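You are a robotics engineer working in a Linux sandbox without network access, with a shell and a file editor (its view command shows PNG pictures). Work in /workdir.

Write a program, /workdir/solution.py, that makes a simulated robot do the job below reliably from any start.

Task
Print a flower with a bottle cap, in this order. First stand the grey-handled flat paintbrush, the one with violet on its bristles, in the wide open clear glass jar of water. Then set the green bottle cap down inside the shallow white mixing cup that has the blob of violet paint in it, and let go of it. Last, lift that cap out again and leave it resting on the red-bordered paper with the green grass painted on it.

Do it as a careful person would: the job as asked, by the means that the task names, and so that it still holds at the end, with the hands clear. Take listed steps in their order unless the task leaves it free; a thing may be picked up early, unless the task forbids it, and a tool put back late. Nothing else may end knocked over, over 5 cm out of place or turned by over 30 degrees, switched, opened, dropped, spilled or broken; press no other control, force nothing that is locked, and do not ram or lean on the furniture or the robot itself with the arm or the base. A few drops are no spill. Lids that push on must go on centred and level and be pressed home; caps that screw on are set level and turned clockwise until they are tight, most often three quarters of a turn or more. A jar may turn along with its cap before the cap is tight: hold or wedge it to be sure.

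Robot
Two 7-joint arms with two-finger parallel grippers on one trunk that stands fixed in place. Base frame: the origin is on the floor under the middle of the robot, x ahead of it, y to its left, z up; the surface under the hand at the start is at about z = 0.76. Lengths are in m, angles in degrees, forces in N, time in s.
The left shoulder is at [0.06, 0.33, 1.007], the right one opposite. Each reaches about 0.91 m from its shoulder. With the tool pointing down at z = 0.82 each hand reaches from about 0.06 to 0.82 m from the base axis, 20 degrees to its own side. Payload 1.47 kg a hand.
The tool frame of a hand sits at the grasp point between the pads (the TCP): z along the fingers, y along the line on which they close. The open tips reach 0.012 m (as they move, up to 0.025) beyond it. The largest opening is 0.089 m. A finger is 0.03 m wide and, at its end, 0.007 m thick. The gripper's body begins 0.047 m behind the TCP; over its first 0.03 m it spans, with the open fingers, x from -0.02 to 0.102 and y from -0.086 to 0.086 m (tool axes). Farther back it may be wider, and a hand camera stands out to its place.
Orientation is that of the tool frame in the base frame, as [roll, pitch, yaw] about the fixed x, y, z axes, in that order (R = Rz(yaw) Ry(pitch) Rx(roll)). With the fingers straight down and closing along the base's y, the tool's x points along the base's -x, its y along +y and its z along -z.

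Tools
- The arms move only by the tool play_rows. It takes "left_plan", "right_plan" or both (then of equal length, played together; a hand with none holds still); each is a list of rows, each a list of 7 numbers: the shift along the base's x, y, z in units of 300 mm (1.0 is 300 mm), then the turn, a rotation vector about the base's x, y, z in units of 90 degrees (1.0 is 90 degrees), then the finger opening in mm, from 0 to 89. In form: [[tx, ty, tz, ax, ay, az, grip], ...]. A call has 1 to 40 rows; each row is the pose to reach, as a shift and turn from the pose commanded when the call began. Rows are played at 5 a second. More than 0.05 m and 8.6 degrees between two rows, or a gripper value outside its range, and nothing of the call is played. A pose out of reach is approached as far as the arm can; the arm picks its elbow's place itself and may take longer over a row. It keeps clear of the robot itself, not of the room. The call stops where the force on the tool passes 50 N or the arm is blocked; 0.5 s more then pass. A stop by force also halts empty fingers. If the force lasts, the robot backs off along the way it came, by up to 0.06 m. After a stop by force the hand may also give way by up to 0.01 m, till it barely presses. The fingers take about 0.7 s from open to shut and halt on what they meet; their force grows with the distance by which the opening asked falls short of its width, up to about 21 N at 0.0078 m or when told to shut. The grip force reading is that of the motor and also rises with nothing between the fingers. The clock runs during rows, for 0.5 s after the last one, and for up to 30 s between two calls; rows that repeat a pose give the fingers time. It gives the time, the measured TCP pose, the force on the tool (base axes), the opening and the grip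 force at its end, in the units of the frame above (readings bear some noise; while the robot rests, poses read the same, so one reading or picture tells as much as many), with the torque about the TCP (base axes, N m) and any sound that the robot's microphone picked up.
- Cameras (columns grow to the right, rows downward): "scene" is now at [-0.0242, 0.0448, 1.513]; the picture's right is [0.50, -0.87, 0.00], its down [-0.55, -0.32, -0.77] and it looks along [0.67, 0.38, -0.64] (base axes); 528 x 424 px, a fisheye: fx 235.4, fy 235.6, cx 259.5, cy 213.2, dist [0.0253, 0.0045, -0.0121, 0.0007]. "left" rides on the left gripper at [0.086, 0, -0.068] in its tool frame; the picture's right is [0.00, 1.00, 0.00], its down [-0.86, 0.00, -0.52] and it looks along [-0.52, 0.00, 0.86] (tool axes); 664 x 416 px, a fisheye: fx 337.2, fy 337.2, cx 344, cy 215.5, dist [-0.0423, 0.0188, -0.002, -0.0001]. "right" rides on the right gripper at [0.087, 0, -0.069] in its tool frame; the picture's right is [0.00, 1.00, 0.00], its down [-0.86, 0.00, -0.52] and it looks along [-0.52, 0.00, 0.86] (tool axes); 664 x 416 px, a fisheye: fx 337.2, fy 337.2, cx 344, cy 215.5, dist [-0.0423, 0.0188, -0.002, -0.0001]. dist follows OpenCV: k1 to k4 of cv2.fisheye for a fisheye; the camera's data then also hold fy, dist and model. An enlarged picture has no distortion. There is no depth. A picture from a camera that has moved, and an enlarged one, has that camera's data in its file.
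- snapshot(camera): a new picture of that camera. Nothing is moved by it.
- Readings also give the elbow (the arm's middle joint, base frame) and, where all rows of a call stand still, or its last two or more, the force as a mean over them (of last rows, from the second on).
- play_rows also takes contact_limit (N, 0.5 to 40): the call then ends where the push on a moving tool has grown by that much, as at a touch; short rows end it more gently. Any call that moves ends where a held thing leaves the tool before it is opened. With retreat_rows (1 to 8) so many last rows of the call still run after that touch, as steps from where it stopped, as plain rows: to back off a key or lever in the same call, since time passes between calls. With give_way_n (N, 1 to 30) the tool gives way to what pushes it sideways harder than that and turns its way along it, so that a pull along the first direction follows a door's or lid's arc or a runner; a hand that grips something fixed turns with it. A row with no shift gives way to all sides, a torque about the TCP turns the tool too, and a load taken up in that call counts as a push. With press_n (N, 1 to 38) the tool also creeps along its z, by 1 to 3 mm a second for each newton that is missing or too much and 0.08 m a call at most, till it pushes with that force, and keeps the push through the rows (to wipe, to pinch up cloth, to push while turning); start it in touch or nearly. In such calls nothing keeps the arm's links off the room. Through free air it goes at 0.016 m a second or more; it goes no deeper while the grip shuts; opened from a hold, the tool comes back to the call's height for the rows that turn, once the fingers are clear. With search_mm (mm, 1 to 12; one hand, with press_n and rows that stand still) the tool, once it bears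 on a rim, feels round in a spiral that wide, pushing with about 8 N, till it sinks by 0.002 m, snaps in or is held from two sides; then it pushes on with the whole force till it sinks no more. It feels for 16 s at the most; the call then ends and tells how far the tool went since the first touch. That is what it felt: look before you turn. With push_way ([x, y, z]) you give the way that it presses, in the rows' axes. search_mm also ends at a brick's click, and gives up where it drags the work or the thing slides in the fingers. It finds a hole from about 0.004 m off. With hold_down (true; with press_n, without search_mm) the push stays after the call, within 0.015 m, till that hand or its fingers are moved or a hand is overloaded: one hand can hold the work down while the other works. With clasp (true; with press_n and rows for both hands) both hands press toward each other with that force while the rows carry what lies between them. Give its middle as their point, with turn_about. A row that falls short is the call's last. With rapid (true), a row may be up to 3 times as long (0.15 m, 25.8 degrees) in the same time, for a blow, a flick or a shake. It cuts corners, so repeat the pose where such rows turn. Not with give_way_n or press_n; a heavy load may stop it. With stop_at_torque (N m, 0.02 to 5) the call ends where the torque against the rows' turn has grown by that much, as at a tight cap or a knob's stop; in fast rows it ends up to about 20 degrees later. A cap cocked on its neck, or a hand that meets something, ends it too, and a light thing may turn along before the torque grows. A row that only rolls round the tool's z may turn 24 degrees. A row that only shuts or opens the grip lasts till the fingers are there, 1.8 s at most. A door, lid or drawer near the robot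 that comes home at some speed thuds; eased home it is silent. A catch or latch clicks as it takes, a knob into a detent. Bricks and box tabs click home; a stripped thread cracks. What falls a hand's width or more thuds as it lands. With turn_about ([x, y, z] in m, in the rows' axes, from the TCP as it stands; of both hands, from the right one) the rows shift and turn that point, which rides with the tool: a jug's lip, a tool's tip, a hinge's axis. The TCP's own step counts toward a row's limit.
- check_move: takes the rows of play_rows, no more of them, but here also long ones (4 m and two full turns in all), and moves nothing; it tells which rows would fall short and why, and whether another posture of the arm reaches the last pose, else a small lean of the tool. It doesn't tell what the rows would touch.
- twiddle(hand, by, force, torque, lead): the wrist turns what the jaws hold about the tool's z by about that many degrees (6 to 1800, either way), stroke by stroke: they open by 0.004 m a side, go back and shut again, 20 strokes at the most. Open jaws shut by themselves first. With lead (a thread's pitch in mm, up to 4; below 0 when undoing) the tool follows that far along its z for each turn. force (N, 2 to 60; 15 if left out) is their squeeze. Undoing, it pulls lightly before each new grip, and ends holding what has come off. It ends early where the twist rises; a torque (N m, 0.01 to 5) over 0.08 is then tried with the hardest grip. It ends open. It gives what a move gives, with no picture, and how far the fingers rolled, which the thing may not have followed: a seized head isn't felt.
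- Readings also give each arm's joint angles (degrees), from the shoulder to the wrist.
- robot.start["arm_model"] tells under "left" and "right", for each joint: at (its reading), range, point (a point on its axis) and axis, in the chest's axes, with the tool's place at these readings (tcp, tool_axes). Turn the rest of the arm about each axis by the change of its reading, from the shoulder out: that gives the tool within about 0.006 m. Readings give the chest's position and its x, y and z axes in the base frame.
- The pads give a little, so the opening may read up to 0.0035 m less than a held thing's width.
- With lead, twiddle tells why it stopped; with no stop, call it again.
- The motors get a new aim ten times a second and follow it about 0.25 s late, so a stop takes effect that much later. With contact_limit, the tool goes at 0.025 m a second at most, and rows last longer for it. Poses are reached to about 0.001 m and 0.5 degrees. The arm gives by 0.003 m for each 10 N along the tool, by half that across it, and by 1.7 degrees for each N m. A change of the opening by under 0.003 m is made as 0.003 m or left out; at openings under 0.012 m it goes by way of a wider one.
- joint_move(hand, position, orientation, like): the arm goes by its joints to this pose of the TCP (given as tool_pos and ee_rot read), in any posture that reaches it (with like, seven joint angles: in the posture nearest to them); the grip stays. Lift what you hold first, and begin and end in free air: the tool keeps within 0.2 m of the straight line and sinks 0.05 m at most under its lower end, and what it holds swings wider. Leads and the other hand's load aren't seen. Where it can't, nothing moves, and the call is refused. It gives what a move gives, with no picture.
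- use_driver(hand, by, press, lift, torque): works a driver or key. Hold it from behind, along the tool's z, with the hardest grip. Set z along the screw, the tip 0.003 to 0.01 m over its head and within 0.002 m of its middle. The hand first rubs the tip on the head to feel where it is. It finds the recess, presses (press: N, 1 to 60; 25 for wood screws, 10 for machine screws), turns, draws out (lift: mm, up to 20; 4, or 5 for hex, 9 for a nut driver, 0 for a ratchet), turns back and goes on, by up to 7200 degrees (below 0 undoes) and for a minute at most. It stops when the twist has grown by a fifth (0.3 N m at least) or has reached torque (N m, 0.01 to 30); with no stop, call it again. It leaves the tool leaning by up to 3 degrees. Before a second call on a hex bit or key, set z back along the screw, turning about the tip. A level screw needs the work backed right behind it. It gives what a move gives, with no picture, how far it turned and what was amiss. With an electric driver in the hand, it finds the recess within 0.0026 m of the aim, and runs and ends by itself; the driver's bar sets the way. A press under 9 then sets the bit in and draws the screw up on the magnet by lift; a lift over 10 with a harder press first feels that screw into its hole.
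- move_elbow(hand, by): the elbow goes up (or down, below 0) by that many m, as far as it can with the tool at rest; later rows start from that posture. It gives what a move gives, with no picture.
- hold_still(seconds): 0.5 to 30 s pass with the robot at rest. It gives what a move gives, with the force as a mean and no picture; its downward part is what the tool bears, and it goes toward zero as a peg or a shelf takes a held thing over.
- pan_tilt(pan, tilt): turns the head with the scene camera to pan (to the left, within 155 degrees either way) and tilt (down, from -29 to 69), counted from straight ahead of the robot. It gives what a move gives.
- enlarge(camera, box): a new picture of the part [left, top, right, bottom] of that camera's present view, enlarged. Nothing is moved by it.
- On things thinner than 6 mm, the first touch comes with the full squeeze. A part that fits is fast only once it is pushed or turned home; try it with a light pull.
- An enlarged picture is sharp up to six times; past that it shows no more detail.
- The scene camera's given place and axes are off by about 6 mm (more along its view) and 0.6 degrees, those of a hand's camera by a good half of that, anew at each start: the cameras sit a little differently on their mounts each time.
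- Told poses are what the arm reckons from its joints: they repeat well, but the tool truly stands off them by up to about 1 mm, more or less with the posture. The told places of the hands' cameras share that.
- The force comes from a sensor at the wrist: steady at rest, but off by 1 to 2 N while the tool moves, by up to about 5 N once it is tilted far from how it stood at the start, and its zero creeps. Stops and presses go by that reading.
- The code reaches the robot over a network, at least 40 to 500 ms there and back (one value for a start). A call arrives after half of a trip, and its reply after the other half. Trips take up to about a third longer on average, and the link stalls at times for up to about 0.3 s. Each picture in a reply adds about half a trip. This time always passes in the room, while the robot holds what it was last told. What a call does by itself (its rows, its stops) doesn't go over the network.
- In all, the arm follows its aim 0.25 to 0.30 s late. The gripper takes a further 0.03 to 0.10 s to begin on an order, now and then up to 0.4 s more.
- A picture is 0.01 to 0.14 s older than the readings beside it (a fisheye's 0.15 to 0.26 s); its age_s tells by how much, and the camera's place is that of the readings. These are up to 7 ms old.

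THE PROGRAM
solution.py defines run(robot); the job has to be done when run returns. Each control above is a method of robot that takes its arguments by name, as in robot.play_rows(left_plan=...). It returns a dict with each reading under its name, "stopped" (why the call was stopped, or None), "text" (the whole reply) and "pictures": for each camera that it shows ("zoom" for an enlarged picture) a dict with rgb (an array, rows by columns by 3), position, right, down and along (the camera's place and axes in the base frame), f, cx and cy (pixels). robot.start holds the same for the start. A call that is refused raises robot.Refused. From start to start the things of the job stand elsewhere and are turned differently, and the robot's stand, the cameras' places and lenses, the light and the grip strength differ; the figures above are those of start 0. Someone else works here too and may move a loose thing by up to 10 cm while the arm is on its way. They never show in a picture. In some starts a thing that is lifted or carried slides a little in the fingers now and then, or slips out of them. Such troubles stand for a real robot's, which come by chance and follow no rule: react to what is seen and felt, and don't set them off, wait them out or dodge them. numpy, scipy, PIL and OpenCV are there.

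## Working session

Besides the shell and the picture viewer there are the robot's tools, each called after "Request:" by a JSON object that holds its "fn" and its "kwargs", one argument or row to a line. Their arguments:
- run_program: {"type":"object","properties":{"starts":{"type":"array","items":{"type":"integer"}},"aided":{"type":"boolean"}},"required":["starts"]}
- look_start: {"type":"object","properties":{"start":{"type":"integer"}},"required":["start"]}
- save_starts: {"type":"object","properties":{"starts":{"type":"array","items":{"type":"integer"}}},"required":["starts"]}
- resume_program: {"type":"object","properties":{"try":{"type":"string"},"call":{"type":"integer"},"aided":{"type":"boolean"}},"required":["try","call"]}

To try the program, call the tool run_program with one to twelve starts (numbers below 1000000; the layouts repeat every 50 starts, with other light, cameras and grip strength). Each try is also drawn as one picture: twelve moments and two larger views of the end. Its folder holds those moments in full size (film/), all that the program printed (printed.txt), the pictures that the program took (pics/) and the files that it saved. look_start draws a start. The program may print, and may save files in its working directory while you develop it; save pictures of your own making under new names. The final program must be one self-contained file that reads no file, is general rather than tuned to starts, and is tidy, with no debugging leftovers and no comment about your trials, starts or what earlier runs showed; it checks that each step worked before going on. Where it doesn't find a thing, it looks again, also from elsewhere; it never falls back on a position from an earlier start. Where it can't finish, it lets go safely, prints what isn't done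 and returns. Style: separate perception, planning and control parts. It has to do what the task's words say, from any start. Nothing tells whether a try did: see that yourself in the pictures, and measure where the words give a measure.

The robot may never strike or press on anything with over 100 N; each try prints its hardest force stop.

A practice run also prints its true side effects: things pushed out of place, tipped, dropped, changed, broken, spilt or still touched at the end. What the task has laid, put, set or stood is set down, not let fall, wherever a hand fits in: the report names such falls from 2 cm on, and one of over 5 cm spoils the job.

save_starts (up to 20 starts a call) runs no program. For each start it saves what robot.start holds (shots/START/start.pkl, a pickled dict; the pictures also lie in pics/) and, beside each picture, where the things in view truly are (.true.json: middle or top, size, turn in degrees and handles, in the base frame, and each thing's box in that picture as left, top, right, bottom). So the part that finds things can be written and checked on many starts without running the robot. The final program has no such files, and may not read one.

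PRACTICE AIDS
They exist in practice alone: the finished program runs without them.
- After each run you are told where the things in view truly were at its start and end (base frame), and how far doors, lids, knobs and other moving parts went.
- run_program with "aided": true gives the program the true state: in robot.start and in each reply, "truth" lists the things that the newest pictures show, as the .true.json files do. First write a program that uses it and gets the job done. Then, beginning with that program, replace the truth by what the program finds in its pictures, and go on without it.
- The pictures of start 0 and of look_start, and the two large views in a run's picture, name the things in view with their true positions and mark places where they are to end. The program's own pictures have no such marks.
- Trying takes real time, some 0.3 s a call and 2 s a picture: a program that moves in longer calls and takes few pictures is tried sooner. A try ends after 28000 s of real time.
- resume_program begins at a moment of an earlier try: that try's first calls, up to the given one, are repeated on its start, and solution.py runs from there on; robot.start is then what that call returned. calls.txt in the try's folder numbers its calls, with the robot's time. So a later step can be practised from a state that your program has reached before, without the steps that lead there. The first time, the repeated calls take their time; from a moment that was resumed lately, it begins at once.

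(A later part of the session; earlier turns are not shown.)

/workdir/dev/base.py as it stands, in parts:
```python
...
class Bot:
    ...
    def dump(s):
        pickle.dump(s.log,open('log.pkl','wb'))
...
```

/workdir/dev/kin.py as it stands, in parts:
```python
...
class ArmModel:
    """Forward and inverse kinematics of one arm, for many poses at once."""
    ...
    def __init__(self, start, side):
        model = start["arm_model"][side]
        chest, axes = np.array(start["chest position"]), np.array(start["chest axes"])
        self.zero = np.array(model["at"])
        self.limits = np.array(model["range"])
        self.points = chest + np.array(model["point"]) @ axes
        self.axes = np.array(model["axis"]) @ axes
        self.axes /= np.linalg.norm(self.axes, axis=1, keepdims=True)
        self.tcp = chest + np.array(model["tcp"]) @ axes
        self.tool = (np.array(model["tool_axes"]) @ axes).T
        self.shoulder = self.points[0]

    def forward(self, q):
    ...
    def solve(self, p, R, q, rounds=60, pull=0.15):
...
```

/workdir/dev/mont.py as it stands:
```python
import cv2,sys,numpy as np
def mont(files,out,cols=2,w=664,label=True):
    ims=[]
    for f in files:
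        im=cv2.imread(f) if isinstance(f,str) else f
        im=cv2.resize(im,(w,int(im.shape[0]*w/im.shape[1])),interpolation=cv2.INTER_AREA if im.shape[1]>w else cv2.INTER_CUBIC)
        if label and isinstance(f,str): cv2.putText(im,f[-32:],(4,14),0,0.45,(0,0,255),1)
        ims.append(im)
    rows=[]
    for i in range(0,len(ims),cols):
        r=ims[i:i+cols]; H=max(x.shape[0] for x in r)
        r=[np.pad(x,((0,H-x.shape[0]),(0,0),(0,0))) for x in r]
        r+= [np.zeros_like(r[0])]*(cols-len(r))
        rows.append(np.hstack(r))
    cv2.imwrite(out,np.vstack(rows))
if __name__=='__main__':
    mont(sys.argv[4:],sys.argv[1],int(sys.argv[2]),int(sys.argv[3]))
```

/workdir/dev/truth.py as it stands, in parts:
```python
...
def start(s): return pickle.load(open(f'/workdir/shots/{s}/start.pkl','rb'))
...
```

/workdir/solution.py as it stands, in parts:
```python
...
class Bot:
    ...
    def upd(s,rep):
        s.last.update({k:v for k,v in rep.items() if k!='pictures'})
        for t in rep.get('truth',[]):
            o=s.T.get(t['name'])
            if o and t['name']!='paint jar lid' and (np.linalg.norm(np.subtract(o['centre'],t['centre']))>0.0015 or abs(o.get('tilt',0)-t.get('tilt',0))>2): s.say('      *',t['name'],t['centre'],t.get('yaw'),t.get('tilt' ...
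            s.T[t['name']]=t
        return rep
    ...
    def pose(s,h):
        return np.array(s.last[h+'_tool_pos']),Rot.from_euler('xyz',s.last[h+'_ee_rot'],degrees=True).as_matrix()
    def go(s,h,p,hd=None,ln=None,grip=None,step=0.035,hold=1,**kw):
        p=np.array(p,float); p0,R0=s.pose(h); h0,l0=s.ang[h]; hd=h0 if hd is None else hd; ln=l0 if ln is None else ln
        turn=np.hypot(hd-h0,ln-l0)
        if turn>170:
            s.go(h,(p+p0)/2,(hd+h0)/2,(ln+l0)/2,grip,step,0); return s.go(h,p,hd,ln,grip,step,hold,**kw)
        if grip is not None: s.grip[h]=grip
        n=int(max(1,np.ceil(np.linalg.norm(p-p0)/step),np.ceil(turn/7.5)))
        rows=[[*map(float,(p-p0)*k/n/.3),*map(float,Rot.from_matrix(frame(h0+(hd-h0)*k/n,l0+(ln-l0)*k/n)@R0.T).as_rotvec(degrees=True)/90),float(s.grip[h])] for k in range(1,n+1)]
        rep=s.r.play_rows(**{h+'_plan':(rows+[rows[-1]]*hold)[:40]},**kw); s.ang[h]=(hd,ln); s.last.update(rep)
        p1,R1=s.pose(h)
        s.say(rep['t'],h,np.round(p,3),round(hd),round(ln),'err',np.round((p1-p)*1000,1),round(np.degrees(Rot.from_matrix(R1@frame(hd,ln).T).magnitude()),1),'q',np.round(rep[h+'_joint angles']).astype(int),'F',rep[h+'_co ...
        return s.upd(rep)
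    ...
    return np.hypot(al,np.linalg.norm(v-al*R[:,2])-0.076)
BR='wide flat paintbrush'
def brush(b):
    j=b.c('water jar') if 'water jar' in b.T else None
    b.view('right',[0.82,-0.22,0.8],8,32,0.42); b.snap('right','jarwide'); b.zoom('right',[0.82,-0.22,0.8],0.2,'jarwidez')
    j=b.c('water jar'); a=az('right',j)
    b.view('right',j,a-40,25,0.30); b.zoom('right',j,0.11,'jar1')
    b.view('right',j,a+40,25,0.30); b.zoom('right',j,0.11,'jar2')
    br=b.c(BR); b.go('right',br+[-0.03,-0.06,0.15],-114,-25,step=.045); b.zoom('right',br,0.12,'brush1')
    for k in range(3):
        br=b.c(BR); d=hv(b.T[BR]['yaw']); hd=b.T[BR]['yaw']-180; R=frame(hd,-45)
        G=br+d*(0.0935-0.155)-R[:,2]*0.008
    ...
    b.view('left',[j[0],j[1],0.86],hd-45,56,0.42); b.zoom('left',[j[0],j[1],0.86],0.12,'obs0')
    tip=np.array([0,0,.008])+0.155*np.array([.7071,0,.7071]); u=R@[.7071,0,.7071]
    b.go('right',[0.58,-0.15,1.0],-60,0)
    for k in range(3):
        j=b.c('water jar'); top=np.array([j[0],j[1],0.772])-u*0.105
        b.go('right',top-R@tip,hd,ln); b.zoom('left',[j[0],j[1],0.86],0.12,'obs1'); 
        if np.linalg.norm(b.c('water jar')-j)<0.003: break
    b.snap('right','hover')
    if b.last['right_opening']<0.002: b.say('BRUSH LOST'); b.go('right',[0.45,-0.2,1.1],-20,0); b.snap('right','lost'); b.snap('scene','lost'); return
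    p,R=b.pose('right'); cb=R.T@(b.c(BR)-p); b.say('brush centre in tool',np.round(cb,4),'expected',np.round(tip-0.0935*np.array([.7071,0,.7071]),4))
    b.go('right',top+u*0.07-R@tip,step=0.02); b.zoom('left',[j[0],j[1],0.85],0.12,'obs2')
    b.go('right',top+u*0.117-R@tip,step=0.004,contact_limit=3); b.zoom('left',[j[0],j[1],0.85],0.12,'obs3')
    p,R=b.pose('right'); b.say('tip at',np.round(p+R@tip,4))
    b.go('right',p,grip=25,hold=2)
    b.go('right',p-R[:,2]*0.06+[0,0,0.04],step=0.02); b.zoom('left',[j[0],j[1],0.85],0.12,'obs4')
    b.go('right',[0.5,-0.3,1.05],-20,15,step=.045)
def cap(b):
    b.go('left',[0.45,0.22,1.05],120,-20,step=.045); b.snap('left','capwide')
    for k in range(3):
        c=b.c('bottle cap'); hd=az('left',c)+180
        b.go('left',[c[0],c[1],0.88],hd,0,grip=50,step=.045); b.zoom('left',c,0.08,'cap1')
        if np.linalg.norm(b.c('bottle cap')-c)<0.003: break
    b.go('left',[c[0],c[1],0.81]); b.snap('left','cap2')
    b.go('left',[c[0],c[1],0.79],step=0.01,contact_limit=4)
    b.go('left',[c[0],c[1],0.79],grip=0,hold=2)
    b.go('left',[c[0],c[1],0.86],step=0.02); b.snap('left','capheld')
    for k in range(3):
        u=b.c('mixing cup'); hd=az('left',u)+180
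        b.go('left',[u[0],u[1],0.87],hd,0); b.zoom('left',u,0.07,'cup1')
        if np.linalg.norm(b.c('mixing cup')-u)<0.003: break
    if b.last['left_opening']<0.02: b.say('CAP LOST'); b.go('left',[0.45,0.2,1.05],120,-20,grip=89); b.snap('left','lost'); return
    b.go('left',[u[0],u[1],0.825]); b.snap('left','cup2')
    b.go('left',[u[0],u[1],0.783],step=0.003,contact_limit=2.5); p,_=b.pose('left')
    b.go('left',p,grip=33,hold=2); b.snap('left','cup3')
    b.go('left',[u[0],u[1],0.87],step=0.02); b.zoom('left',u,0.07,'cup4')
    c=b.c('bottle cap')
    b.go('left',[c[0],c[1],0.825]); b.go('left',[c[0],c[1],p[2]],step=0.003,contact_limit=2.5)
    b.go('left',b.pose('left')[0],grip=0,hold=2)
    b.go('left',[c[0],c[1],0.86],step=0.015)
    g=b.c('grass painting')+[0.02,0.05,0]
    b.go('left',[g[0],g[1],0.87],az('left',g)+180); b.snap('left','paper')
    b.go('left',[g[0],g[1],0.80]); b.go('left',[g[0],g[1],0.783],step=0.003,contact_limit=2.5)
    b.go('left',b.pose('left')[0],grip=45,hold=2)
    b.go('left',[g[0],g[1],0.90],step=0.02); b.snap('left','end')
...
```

```bash
cd /workdir; cat > dev/aided2.py <<'E'
import cv2, pickle
def frame(heading, lean=0.0):
    return (Rot.from_euler('z',heading,degrees=True)*Rot.from_euler('y',180-lean,degrees=True)).as_matrix()
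def project(c,P):
    P=np.asarray(P,float); q=(P-np.array(c['position']))@np.array([c['right'],c['down'],c['along']]).T
    r=np.hypot(q[...,0],q[...,1])+1e-12
    if c.get('model')=='fisheye':
        th=np.arctan2(r,q[...,2]); k=c['dist']; t2=th*th
        s=th*(1+t2*(k[0]+t2*(k[1]+t2*(k[2]+t2*k[3]))))/r
    else: s=1/np.maximum(q[...,2],1e-6)
    return np.stack([c['cx']+c['f']*s*q[...,0],c['cy']+c.get('fy',c['f'])*s*q[...,1]],-1)
def hv(a): return np.array([np.cos(np.radians(a)),np.sin(np.radians(a)),0])
UP=np.array([0,0,1.])
class Bot:
    def __init__(s,robot):
        s.r=robot; s.last=dict(robot.start); s.grip={'left':89.,'right':89.}; s.log=[]
        s.M={h:ArmModel(robot.start,h) for h in s.grip}
        s.T={}; s.f=open('log.txt','w'); s.upd(robot.start); s.keep('start','all',robot.start)
    def az(s,h,p): return np.degrees(np.arctan2(p[1]-s.M[h].shoulder[1],p[0]-s.M[h].shoulder[0]))
    def say(s,*a): print(*a,file=s.f,flush=True)
    def upd(s,rep):
        s.last.update({k:v for k,v in rep.items() if k!='pictures'})
        for t in rep.get('truth',[]):
            o=s.T.get(t['name'])
            if o and t['name']!='paint jar lid' and (np.linalg.norm(np.subtract(o['centre'],t['centre']))>0.0015 or abs(o.get('tilt',0)-t.get('tilt',0))>2): s.say('      *',t['name'],t['centre'],t.get('yaw'),t.get('tilt'),t.get('foot_top_z'))
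            s.T[t['name']]=t
        return rep
    def c(s,n): return np.array(s.T[n]['centre'])
    def pose(s,h):
        return np.array(s.last[h+'_tool_pos']),Rot.from_euler('xyz',s.last[h+'_ee_rot'],degrees=True).as_matrix()
    def rep(s,kind,h,p,R,rep):
        s.last.update(rep); p1,R1=s.pose(h)
        s.say(rep['t'],kind,h[0],np.round(p,3),'err',np.round((p1-p)*1000,1),round(np.degrees(Rot.from_matrix(R1@R.T).magnitude()),1),'q',np.round(rep[h+'_joint angles']).astype(int),'F',rep[h+'_contact_force'],'o',rep[h+'_opening'],rep[h+'_grip_force'],(rep['stopped'] or '')[:90],[l for l in rep['text'].split('\n') if 'sound' in l or 'heard' in l] or '')
        return s.upd(rep)
    def go(s,h,p,R=None,grip=None,step=0.035,hold=1,**kw):
        p=np.array(p,float); p0,R0=s.pose(h); R=R0 if R is None else R
        if grip is not None: s.grip[h]=grip
        rv=Rot.from_matrix(R@R0.T).as_rotvec(degrees=True)
        n=int(max(1,np.ceil(np.linalg.norm(p-p0)/step),np.ceil(np.linalg.norm(rv)/7.5)))
        rows=[[*map(float,(p-p0)*k/n/.3),*map(float,rv*k/n/90),float(s.grip[h])] for k in range(1,n+1)]
        return s.rep('go',h,p,R,s.r.play_rows(**{h+'_plan':(rows+[rows[-1]]*hold)[:40]},**kw))
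    def best(s,h,P,R,extra=0):
        M=s.M[h]; n=len(P); now=np.array(s.last[h+'_joint angles'])
        seeds=np.repeat([M.REST+[0,0,0,0,0,0,a] for a in (-110,110)],n,0)
        q,e=M.solve(np.tile(P,(2,1)),np.tile(R,(2,1,1)),seeds)
        r=np.radians(q-M.REST); pts=M.forward(q)[2]
        cost=(M.STIFFNESS*r*r).sum(1)+1000*np.maximum(e-0.002,0)+np.exp(-q[:,5].clip(-20,None)/12)+np.exp((30-q[:,3])/6)+np.exp((np.abs(q[:,6])-155)/8)+0.15*(np.radians(q-now)**2).sum(1)+np.tile(extra+np.zeros(n),2)
        k=np.argmin(cost); return k%n,q[k],cost[k]
    def travel(s,h,p,R,q=None):
        if q is None: _,q,c=s.best(h,np.array([p]),np.array([R]))
        s.say('   want',q.round())
        return s.rep('jm',h,p,R,s.r.joint_move(hand=h,position=[float(x) for x in p],orientation=Rot.from_matrix(R).as_euler('xyz',degrees=True).tolist(),like=q.tolist()))
    def keep(s,tag,c,rep):
        s.log.append((tag,c,rep,{k:v for k,v in s.last.items() if k.startswith(('left','right'))},dict(s.T))); return rep
    def snap(s,c,tag=''):
        s.say('   snap',tag); return s.keep(tag,c,s.upd(s.r.snapshot(camera=c)))
    def cam(b,h):
        c0=b.r.start['pictures'][h]; p0=np.array(b.r.start[h+'_tool_pos']); R0=Rot.from_euler('xyz',b.r.start[h+'_ee_rot'],degrees=True).as_matrix()
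        p,R=b.pose(h); D=R@R0.T; c=dict(c0)
        c['position']=p+D@(c0['position']-p0)
        for k in ('right','down','along'): c[k]=D@c0[k]
        return c
    def zoom(b,h,P,rad,tag=''):
        c=b.cam(h); u,v=project(c,P); r=c['f']*np.arctan(rad/np.linalg.norm(np.array(P)-c['position']))
        H,W=c['rgb'].shape[:2]; b.say('   zoom',tag)
        return b.keep(tag,h,b.upd(b.r.enlarge(camera=h,box=[int(max(0,u-r)),int(max(0,v-r)),int(min(W,u+r)),int(min(H,v+r))])))
    def view(b,h,target,a,off,dist):
        P,Rs,X=[],[],[]
        for da in (-15,0,15):
          for do in (0,8,16):
            for dd in (0,0.06,0.12):
                v=hv(a+da)*np.sin(np.radians(off+do))-UP*np.cos(np.radians(off+do)); cam=np.array(target)-(dist+dd)*v
                for roll in range(0,360,30):
                    R=frame(a+da,off+do)@Rot.from_euler('ZY',[roll,20],degrees=True).as_matrix()
                    P.append(cam-R@[.086,0,-.069]); Rs.append(R); X.append(abs(da)/15+do/8+dd/0.06+20*max(0,R[2,2]+0.25))
        k,q,c=b.best(h,np.array(P),np.array(Rs),np.array(X)); b.say('   view cost',round(c,2),round(X[k],2))
        return b.travel(h,P[k],Rs[k],q)
BR='wide flat paintbrush'
def brush(b):
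    T=[0.80,-0.22,0.8]
    b.view('right',T,-25,35,0.45); b.snap('right','sv1'); b.zoom('right',T,0.26,'sv1z')
    b.view('right',T,30,35,0.45); b.snap('right','sv2'); b.zoom('right',T,0.26,'sv2z')
    j=b.c('water jar'); a=b.az('right',j)
    b.view('right',j,a,22,0.30); b.zoom('right',j,0.11,'jar1')
    br=b.c(BR); b.view('right',br,b.az('right',br),15,0.24); b.zoom('right',br,0.12,'brush1')
    for k in range(3):
        br=b.c(BR); d=hv(b.T[BR]['yaw']); hd=b.T[BR]['yaw']-180; R=frame(hd,-45)
        G=br+d*(0.0935-0.155)-R[:,2]*0.008
        b.travel('right',G+[0,0,0.07],R); b.snap('right','brush2')
        if np.linalg.norm(b.c(BR)-br)<0.003: break
    b.go('right',G+[0,0,.03],R,grip=35)
    b.go('right',G,R,step=0.015,contact_limit=5); b.snap('right','brush3')
    b.go('right',G,R,grip=0,hold=2)
    b.go('right',G+[0,0,0.10],R,step=0.02); b.snap('right','held')
    j=b.c('water jar'); tip=np.array([0,0,.008])+0.155*np.array([.7071,0,.7071])
    C=[(b.az('right',j)+dh,ln) for dh in (-30,-22,-14) for ln in (38,45,52,58,62)]
    Rs=np.array([frame(*c) for c in C]); U=Rs@[.7071,0,.7071]
    k,q,c=b.best('right',np.array([j[0],j[1],0.772])-U*0.105-Rs@tip,Rs); hd,ln=C[k]; R=Rs[k]; u=U[k]; b.say('insert',C[k],c)
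    b.view('left',[j[0],j[1],0.86],hd-45,56,0.42); b.zoom('left',[j[0],j[1],0.86],0.12,'obs0')
    for k in range(3):
        j=b.c('water jar'); top=np.array([j[0],j[1],0.772])-u*0.105
        b.travel('right',top-R@tip,R); b.zoom('left',[j[0],j[1],0.86],0.12,'obs1'); 
        if np.linalg.norm(b.c('water jar')-j)<0.003: break
    b.snap('right','hover')
    if b.last['right_opening']<0.002: b.say('BRUSH LOST'); b.travel('right',np.array([0.45,-0.2,1.1]),frame(-20,0)); b.snap('right','lost'); b.snap('scene','lost'); return
    p,R=b.pose('right'); cb=R.T@(b.c(BR)-p); b.say('brush centre in tool',np.round(cb,4),'expected',np.round(tip-0.0935*np.array([.7071,0,.7071]),4))
    b.go('right',top+u*0.07-R@tip,R,step=0.02); b.zoom('left',[j[0],j[1],0.85],0.12,'obs2')
    b.go('right',top+u*0.117-R@tip,R,step=0.004,contact_limit=3); b.zoom('left',[j[0],j[1],0.85],0.12,'obs3')
    p,R=b.pose('right'); b.say('tip at',np.round(p+R@tip,4))
    b.go('right',p,grip=25,hold=2)
    b.go('right',p-R[:,2]*0.06+[0,0,0.04],step=0.02); b.zoom('left',[j[0],j[1],0.85],0.12,'obs4')
    b.travel('right',np.array([0.45,-0.35,1.05]),frame(-40,0))
def cap(b):
    b.view('left',[0.55,0.25,0.76],0,15,0.40); b.snap('left','capwide')
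    for k in range(3):
        c=b.c('bottle cap'); R=frame(b.az('left',c)+180)
        b.travel('left',np.array([c[0],c[1],0.88]),R); b.zoom('left',c,0.08,'cap1')
        if np.linalg.norm(b.c('bottle cap')-c)<0.003: break
    b.go('left',[c[0],c[1],0.81],R,grip=50); b.snap('left','cap2')
    b.go('left',[c[0],c[1],0.79],R,step=0.01,contact_limit=4)
    b.go('left',[c[0],c[1],0.79],R,grip=0,hold=2)
    b.go('left',[c[0],c[1],0.86],R,step=0.02); b.snap('left','capheld')
    for k in range(3):
        u=b.c('mixing cup'); R=frame(b.az('left',u)+180)
        b.go('left',[u[0],u[1],0.87],R); b.zoom('left',u,0.07,'cup1')
        if np.linalg.norm(b.c('mixing cup')-u)<0.003: break
    if b.last['left_opening']<0.02: b.say('CAP LOST'); b.go('left',[0.45,0.2,1.05],grip=89); b.snap('left','lost'); return
    b.go('left',[u[0],u[1],0.825],R); b.snap('left','cup2')
    b.go('left',[u[0],u[1],0.783],R,step=0.003,contact_limit=2.5); p,_=b.pose('left')
    b.go('left',p,grip=33,hold=2); b.snap('left','cup3')
    b.go('left',[u[0],u[1],0.87],R,step=0.02); b.zoom('left',u,0.07,'cup4')
    c=b.c('bottle cap')
    b.go('left',[c[0],c[1],0.825],R); b.go('left',[c[0],c[1],p[2]],R,step=0.003,contact_limit=2.5)
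    b.go('left',b.pose('left')[0],grip=0,hold=2)
    b.go('left',[c[0],c[1],0.86],R,step=0.015)
    g=b.c('grass painting')+[0.02,0.05,0]; R=frame(b.az('left',g)+180)
    b.go('left',[g[0],g[1],0.87],R); b.snap('left','paper')
    b.go('left',[g[0],g[1],0.80],R); b.go('left',[g[0],g[1],0.783],R,step=0.003,contact_limit=2.5)
    b.go('left',b.pose('left')[0],grip=45,hold=2)
    b.go('left',[g[0],g[1],0.90],R,step=0.02); b.snap('left','end')
def run(robot):
    b=Bot(robot)
    try: brush(b); cap(b)
    finally: pickle.dump(b.log,open('log.pkl','wb'))
E
cat dev/kin.py dev/aided2.py > solution.py
```

```text
(no output)
```

Request:
{"fn": "run_program", "kwargs": {
  "starts": [0],
  "aided": true
}}

```text
start 0: the program ran to its end; ended at 80 s after 61 calls; force stops 0; side effects: none; picture: runs/009_start0/film.png
truly, at the start (base frame, m): wide flat paintbrush middle [0.563, -0.021, 0.794], turned 66.0 degrees; water jar middle [0.804, -0.168, 0.804], turned 31.0 degrees; bottle cap middle [0.449, 0.388, 0.766], turned -7.0 degrees; mixing cup middle [0.583, 0.013, 0.775], turned -90.0 degrees; grass painting middle [0.611, 0.099, 0.76], its own corners [[0.537, 0.203, 0.76], [0.54, -0.008, 0.76], [0.688, -0.005, 0.76], [0.687, 0.205, 0.76]], 100% lying open; spare mixing cup middle [0.61, -0.205, 0.775], turned -50.0 degrees
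truly, at the end (base frame, m): wide flat paintbrush middle [0.786, -0.162, 0.845], turned -22.0 degrees; water jar middle [0.804, -0.168, 0.804], turned 31.0 degrees; bottle cap middle [0.633, 0.149, 0.767], turned -33.0 degrees; mixing cup middle [0.582, 0.013, 0.775], turned -90.0 degrees; grass painting middle [0.611, 0.099, 0.76], its own corners [[0.537, 0.203, 0.76], [0.54, -0.008, 0.76], [0.688, -0.005, 0.76], [0.687, 0.205, 0.76]], 100% lying open; violet paint jar middle [0.605, 0.083, 0.779], turned -98.0 degrees; paint jar lid middle [0.715, 0.285, 0.794], turned -80.0 degrees; white paint jar middle [0.715, 0.285, 0.779], turned -80.0 degrees; paint jar lid middle [0.813, 0.155, 0.796], turned -104.0 degrees; paint jar lid middle [0.813, 0.105, 0.796], turned -70.0 degrees; paint jar lid middle [0.64, 0.315, 0.765], turned -70.0 degrees; paint jar lid middle [0.813, 0.205, 0.796], turned -82.0 degrees; red paint jar middle [0.813, 0.155, 0.781], turned -104.0 degrees; yellow paint jar middle [0.813, 0.105, 0.781], turned -70.0 degrees; green paint jar middle [0.813, 0.205, 0.781], turned -82.0 degrees; paint jar lid middle [0.813, 0.055, 0.796], turned -95.0 degrees
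truly, parts that move: spare paint drawer slides from 0 (shut) to 320 (open) mm: 0 at the start, 0 to 0 on the way, 0 at the end
```

```bash
cd /workdir; cat runs/009_start0/log.txt
```

```text
   view cost 0.74 0.0
   want [ 16.  -4.  -1. 109.  -2.  44. -84.]
2.1 jm r [ 0.615 -0.189  1.108] err [0.4 0.1 0.6] 0.3 q [ 18  -3  -3 109  -3  45 -84] F [0.4, 0.0, 0.2] o 0.0888 0.1  
   snap sv1
   zoom sv1z
   view cost 1.59 0.0
   want [  4. -19.   0. 141.   8.  10.  34.]
6.0 jm r [ 0.578 -0.291  1.075] err [ 0.1 -0.5 -0.7] 0.2 q [  4 -19   1 141   9  10  32] F [-0.1, 0.4, 0.0] o 0.0888 0.0  
   snap sv2
   zoom sv2z
   view cost 1.08 0.0
   want [ 12.  11.  -0. 122.   0.   5.  -0.]
8.3 jm r [ 0.677 -0.196  0.973] err [0.2 0.2 0.1] 0.2 q [ 10  11   2 122  -2   5   1] F [0.3, -0.1, 0.0] o 0.0888 0.1  
   zoom jar1
   view cost 1.25 0.0
   want [ 31.  -6.   1. 148.   1.   2.  -0.]
10.0 jm r [ 0.484 -0.07   0.92 ] err [-0.2  0.1  0. ] 0.3 q [ 29  -6   2 148   0   2   0] F [0.8, -0.1, -0.2] o 0.0888 0.1  
   zoom brush1
   want [  18.   10.    4.  131.   83.   29. -118.]
13.3 jm r [ 0.536 -0.082  0.87 ] err [-0.1 -0.  -0.5] 0.1 q [  16   10    5  131   83   29 -117] F [0.5, -0.2, 0.4] o 0.0888 0.0  
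   snap brush2
14.8 go r [ 0.536 -0.082  0.83 ] err [0.1 0.8 0.3] 0.1 q [  16   16    6  130   91   28 -126] F [0.4, 0.0, 0.6] o 0.0352 0.1  
16.8 go r [ 0.536 -0.082  0.8  ] err [ 0.1 -0.8  0.7] 0.4 q [  15   21    6  128   95   29 -133] F [0.5, 0.1, 0.3] o 0.0352 0.1  
   snap brush3
18.3 go r [ 0.536 -0.082  0.8  ] err [-0.4 -0.1 -0.5] 0.1 q [  16   21    6  128   96   28 -134] F [0.2, -0.2, 0.6] o 0.0068 20.7  
20.4 go r [ 0.536 -0.082  0.9  ] err [ 0.3 -0.2  0.5] 0.1 q [  16    6    5  131   77   30 -110] F [0.4, 0.1, 0.1] o 0.0068 20.6  
      * wide flat paintbrush [0.563, -0.021, 0.895] 67.0 1 [0.889, 0.901]
   snap held
insert (np.float64(-17.721970804201955), 45) 1.8237891123748282
   view cost 3.27 0.0
   want [ 24.   8.   3. 112.  35.  15.  63.]
25.6 jm l [0.644 0.035 1.066] err [-0.  -0.1  0.4] 0.3 q [ 27   8   0 112  35  16  63] F [0.1, -0.3, 0.0] o 0.0888 0.1  
   zoom obs0
   want [  21.   33.   -5.   77.  -36.   37. -122.]
29.0 jm r [ 0.799 -0.166  1.038] err [ 0.1 -0.2  0. ] 0.2 q [  20   33   -5   77  -37   37 -122] F [0.4, 0.4, 0.2] o 0.0068 20.8  
      * wide flat paintbrush [0.804, -0.168, 0.968] -28.0 92 [0.875, 1.062]
   zoom obs1
   snap hover
brush centre in tool [0.0448 0.0001 0.0524] expected [0.0435 0.     0.0515]
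31.0 go r [ 0.798 -0.166  0.968] err [0.1 0.3 0.5] 0.1 q [  22   36   -7   82  -42   30 -114] F [-0.1, 0.4, 0.0] o 0.0068 20.4  
      * wide flat paintbrush [0.803, -0.168, 0.898] -27.0 92 [0.805, 0.992]
   zoom obs2
34.3 go r [ 0.798 -0.166  0.921] err [-0.3  0.1  8.9] 0.1 q [  22   39   -9   84  -45   26 -109] F [-0.1, 0.3, 0.7] o 0.0064 20.7 stopped in row 12 (right hand): the force on the tool changed by as much as was asked; the 
      * wide flat paintbrush [0.803, -0.168, 0.858] -28.0 92 [0.765, 0.952]
   zoom obs3
tip at [ 0.8037 -0.1679  0.7689]
35.9 go r [ 0.798 -0.166  0.93 ] err [0.  0.1 0.1] 0.0 q [  22   39   -9   84  -45   26 -109] F [-0.4, 0.3, 0.0] o 0.0248 0.1  
      * wide flat paintbrush [0.786, -0.162, 0.845] -22.0 122 [0.763, 0.926]
37.8 go r [ 0.758 -0.153  1.012] err [-0.   0.4 -0.4] 0.0 q [  24   26   -7   90  -43   33 -113] F [0.3, 0.3, 0.0] o 0.0248 0.1  
   zoom obs4
   want [   5.  -17.   -7.  121.   -2.   76. -141.]
40.5 jm r [ 0.45 -0.35  1.05] err [0.7 0.5 0.2] 0.2 q [   6  -17   -7  121   -2   76 -141] F [0.6, -0.2, -0.1] o 0.0248 0.0  
   view cost 0.94 0.0
   want [ 12. -49.   4. 158.  -9.  38.  21.]
42.8 jm l [0.416 0.25  1.041] err [-0.4  0.2  0.4] 0.2 q [ 12 -49   4 157  -9  38  21] F [-0.1, -0.1, 0.2] o 0.0888 0.1  
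   snap capwide
   want [ -6.  -7.  -3. 141.  -0.  47.   0.]
44.6 jm l [0.449 0.388 0.88 ] err [0.3 0.8 0.2] 0.2 q [ -5  -7  -4 140  -1  47   0] F [0.5, 0.0, 0.4] o 0.0888 0.0  
   zoom cap1
46.3 go l [0.449 0.388 0.81 ] err [-0.3 -0.5 -0.3] 0.1 q [ -5   2  -4 144   0  34   0] F [0.3, -0.1, 0.0] o 0.05 0.0  
   snap cap2
48.1 go l [0.449 0.388 0.79 ] err [ 0.  -0.5  0. ] 0.1 q [ -5   5  -4 145   0  30   0] F [0.4, -0.1, 0.1] o 0.05 0.0  
49.4 go l [0.449 0.388 0.79 ] err [0.1 0.3 0.3] 0.2 q [ -5   5  -4 145   1  30  -1] F [0.0, -0.3, 0.3] o 0.0276 21.1  
51.0 go l [0.449 0.388 0.86 ] err [0.  0.4 0.1] 0.2 q [ -5  -5  -4 142   0  43   0] F [0.3, -0.3, 0.1] o 0.0276 21.1  
      * bottle cap [0.449, 0.388, 0.836] -7.0 0 [0.83, 0.843]
   snap capheld
54.6 go l [0.582 0.013 0.87 ] err [-0.1 -0.6 -0.3] 0.1 q [20 33 14 88 -9 60  6] F [-0.1, -0.1, 0.5] o 0.0276 20.5  
      * bottle cap [0.582, 0.012, 0.846] -47.0 0 [0.839, 0.852]
   zoom cup1
56.1 go l [0.582 0.013 0.825] err [-0.1 -0.1 -0.1] 0.2 q [ 20  37  14  91 -10  54   6] F [0.4, -0.2, -0.1] o 0.0276 20.7  
      * bottle cap [0.582, 0.013, 0.801] -47.0 0 [0.795, 0.808]
   snap cup2
59.5 go l [0.582 0.013 0.783] err [ 0.6 -0.2  9.4] 0.2 q [ 21  40  13  92 -11  50   7] F [0.5, -0.4, 1.4] o 0.0276 21.3 stopped in row 13 (left hand): the force on the tool changed by as much as was asked; the  
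      * bottle cap [0.583, 0.013, 0.769] -47.0 0 [0.762, 0.775]
61.0 go l [0.583 0.013 0.792] err [-0.5  0.1 -0.5] 0.0 q [ 21  40  13  92 -11  50   7] F [0.2, -0.5, 0.1] o 0.0328 0.1  
   snap cup3
62.8 go l [0.582 0.013 0.87 ] err [0.5 0.4 0.2] 0.3 q [20 33 14 88 -9 60  5] F [0.4, -0.4, 0.4] o 0.0328 0.1  
   zoom cup4
64.3 go l [0.582 0.013 0.825] err [-0.5 -0.1  0.2] 0.2 q [ 20  36  14  91 -10  54   6] F [0.0, -0.2, 0.4] o 0.0328 0.2  
67.3 go l [0.582 0.013 0.792] err [0.  0.  0.3] 0.2 q [ 21  39  13  92 -11  50   7] F [0.1, -0.1, 0.3] o 0.0328 0.1  
68.8 go l [0.582 0.013 0.793] err [0.  0.  0.1] 0.5 q [ 21  39  13  92 -11  50   6] F [0.1, 0.0, 0.4] o 0.0276 20.8  
70.7 go l [0.582 0.013 0.86 ] err [-0.4  0.2 -0.5] 0.2 q [20 34 14 89 -9 58  6] F [0.2, -0.4, 0.1] o 0.0276 20.9  
      * bottle cap [0.582, 0.013, 0.836] -46.0 0 [0.829, 0.842]
72.7 go l [0.631 0.149 0.87 ] err [ 0.3  0.2 -0.1] 0.2 q [10 30  9 92 -5 58  3] F [0.6, 0.0, 0.2] o 0.0276 21.0  
      * bottle cap [0.632, 0.149, 0.846] -33.0 0 [0.839, 0.852]
   snap paper
74.1 go l [0.631 0.149 0.8  ] err [-0.3 -0.7 -0.5] 0.2 q [11 36  8 95 -6 49  4] F [0.2, 0.0, 0.2] o 0.0276 20.6  
      * bottle cap [0.631, 0.148, 0.775] -33.0 0 [0.769, 0.782]
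76.0 go l [0.631 0.149 0.783] err [ 1.1 -0.2  7.7] 0.3 q [11 37  8 95 -7 48  4] F [-0.1, -0.7, 1.2] o 0.0276 21.0 stopped in row 6 (left hand): the force on the tool changed by as much as was asked; the c 
      * bottle cap [0.633, 0.149, 0.767] -33.0 0 [0.76, 0.773]
77.4 go l [0.632 0.149 0.791] err [-1.5  0.3  0.2] 0.0 q [11 37  8 96 -7 48  4] F [0.0, -0.5, 0.3] o 0.0448 0.1  
79.5 go l [0.631 0.149 0.9  ] err [ 0.3 -0.2 -0.5] 0.1 q [10 29  9 90 -5 62  3] F [0.0, -0.1, 0.4] o 0.0448 0.1  
   snap end
```

```bash
cd /workdir; cat > dev/lg.py <<'E'
import sys,pickle,cv2,numpy as np,glob; sys.path.insert(0,'/workdir/dev')
from mont import mont
def load(run): return pickle.load(open(f'/workdir/runs/{run}/log.pkl','rb'))
def pic(e): 
    p=e[2]['pictures']; return p['zoom'] if 'zoom' in p else p[e[1]]
if __name__=='__main__':
    ims=[]
    for run in sys.argv[4].split(','):
      for e in load(run):
        if e[0] in sys.argv[5:]:
            im=pic(e)['rgb'][...,::-1].copy(); cv2.putText(im,run+' '+e[0],(5,25),0,0.8,(0,0,255),2); ims.append(im)
    mont(ims,sys.argv[1],int(sys.argv[2]),int(sys.argv[3]))
E
python3 dev/lg.py view/a.png 4 420 009_start0 sv1z sv2z jar1 brush1 obs0 obs1 obs3 obs4 cap1 cup1 cup4 brush2 brush3 held hover cup2 cup3 paper end capwide
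```

```text
(no output)
```

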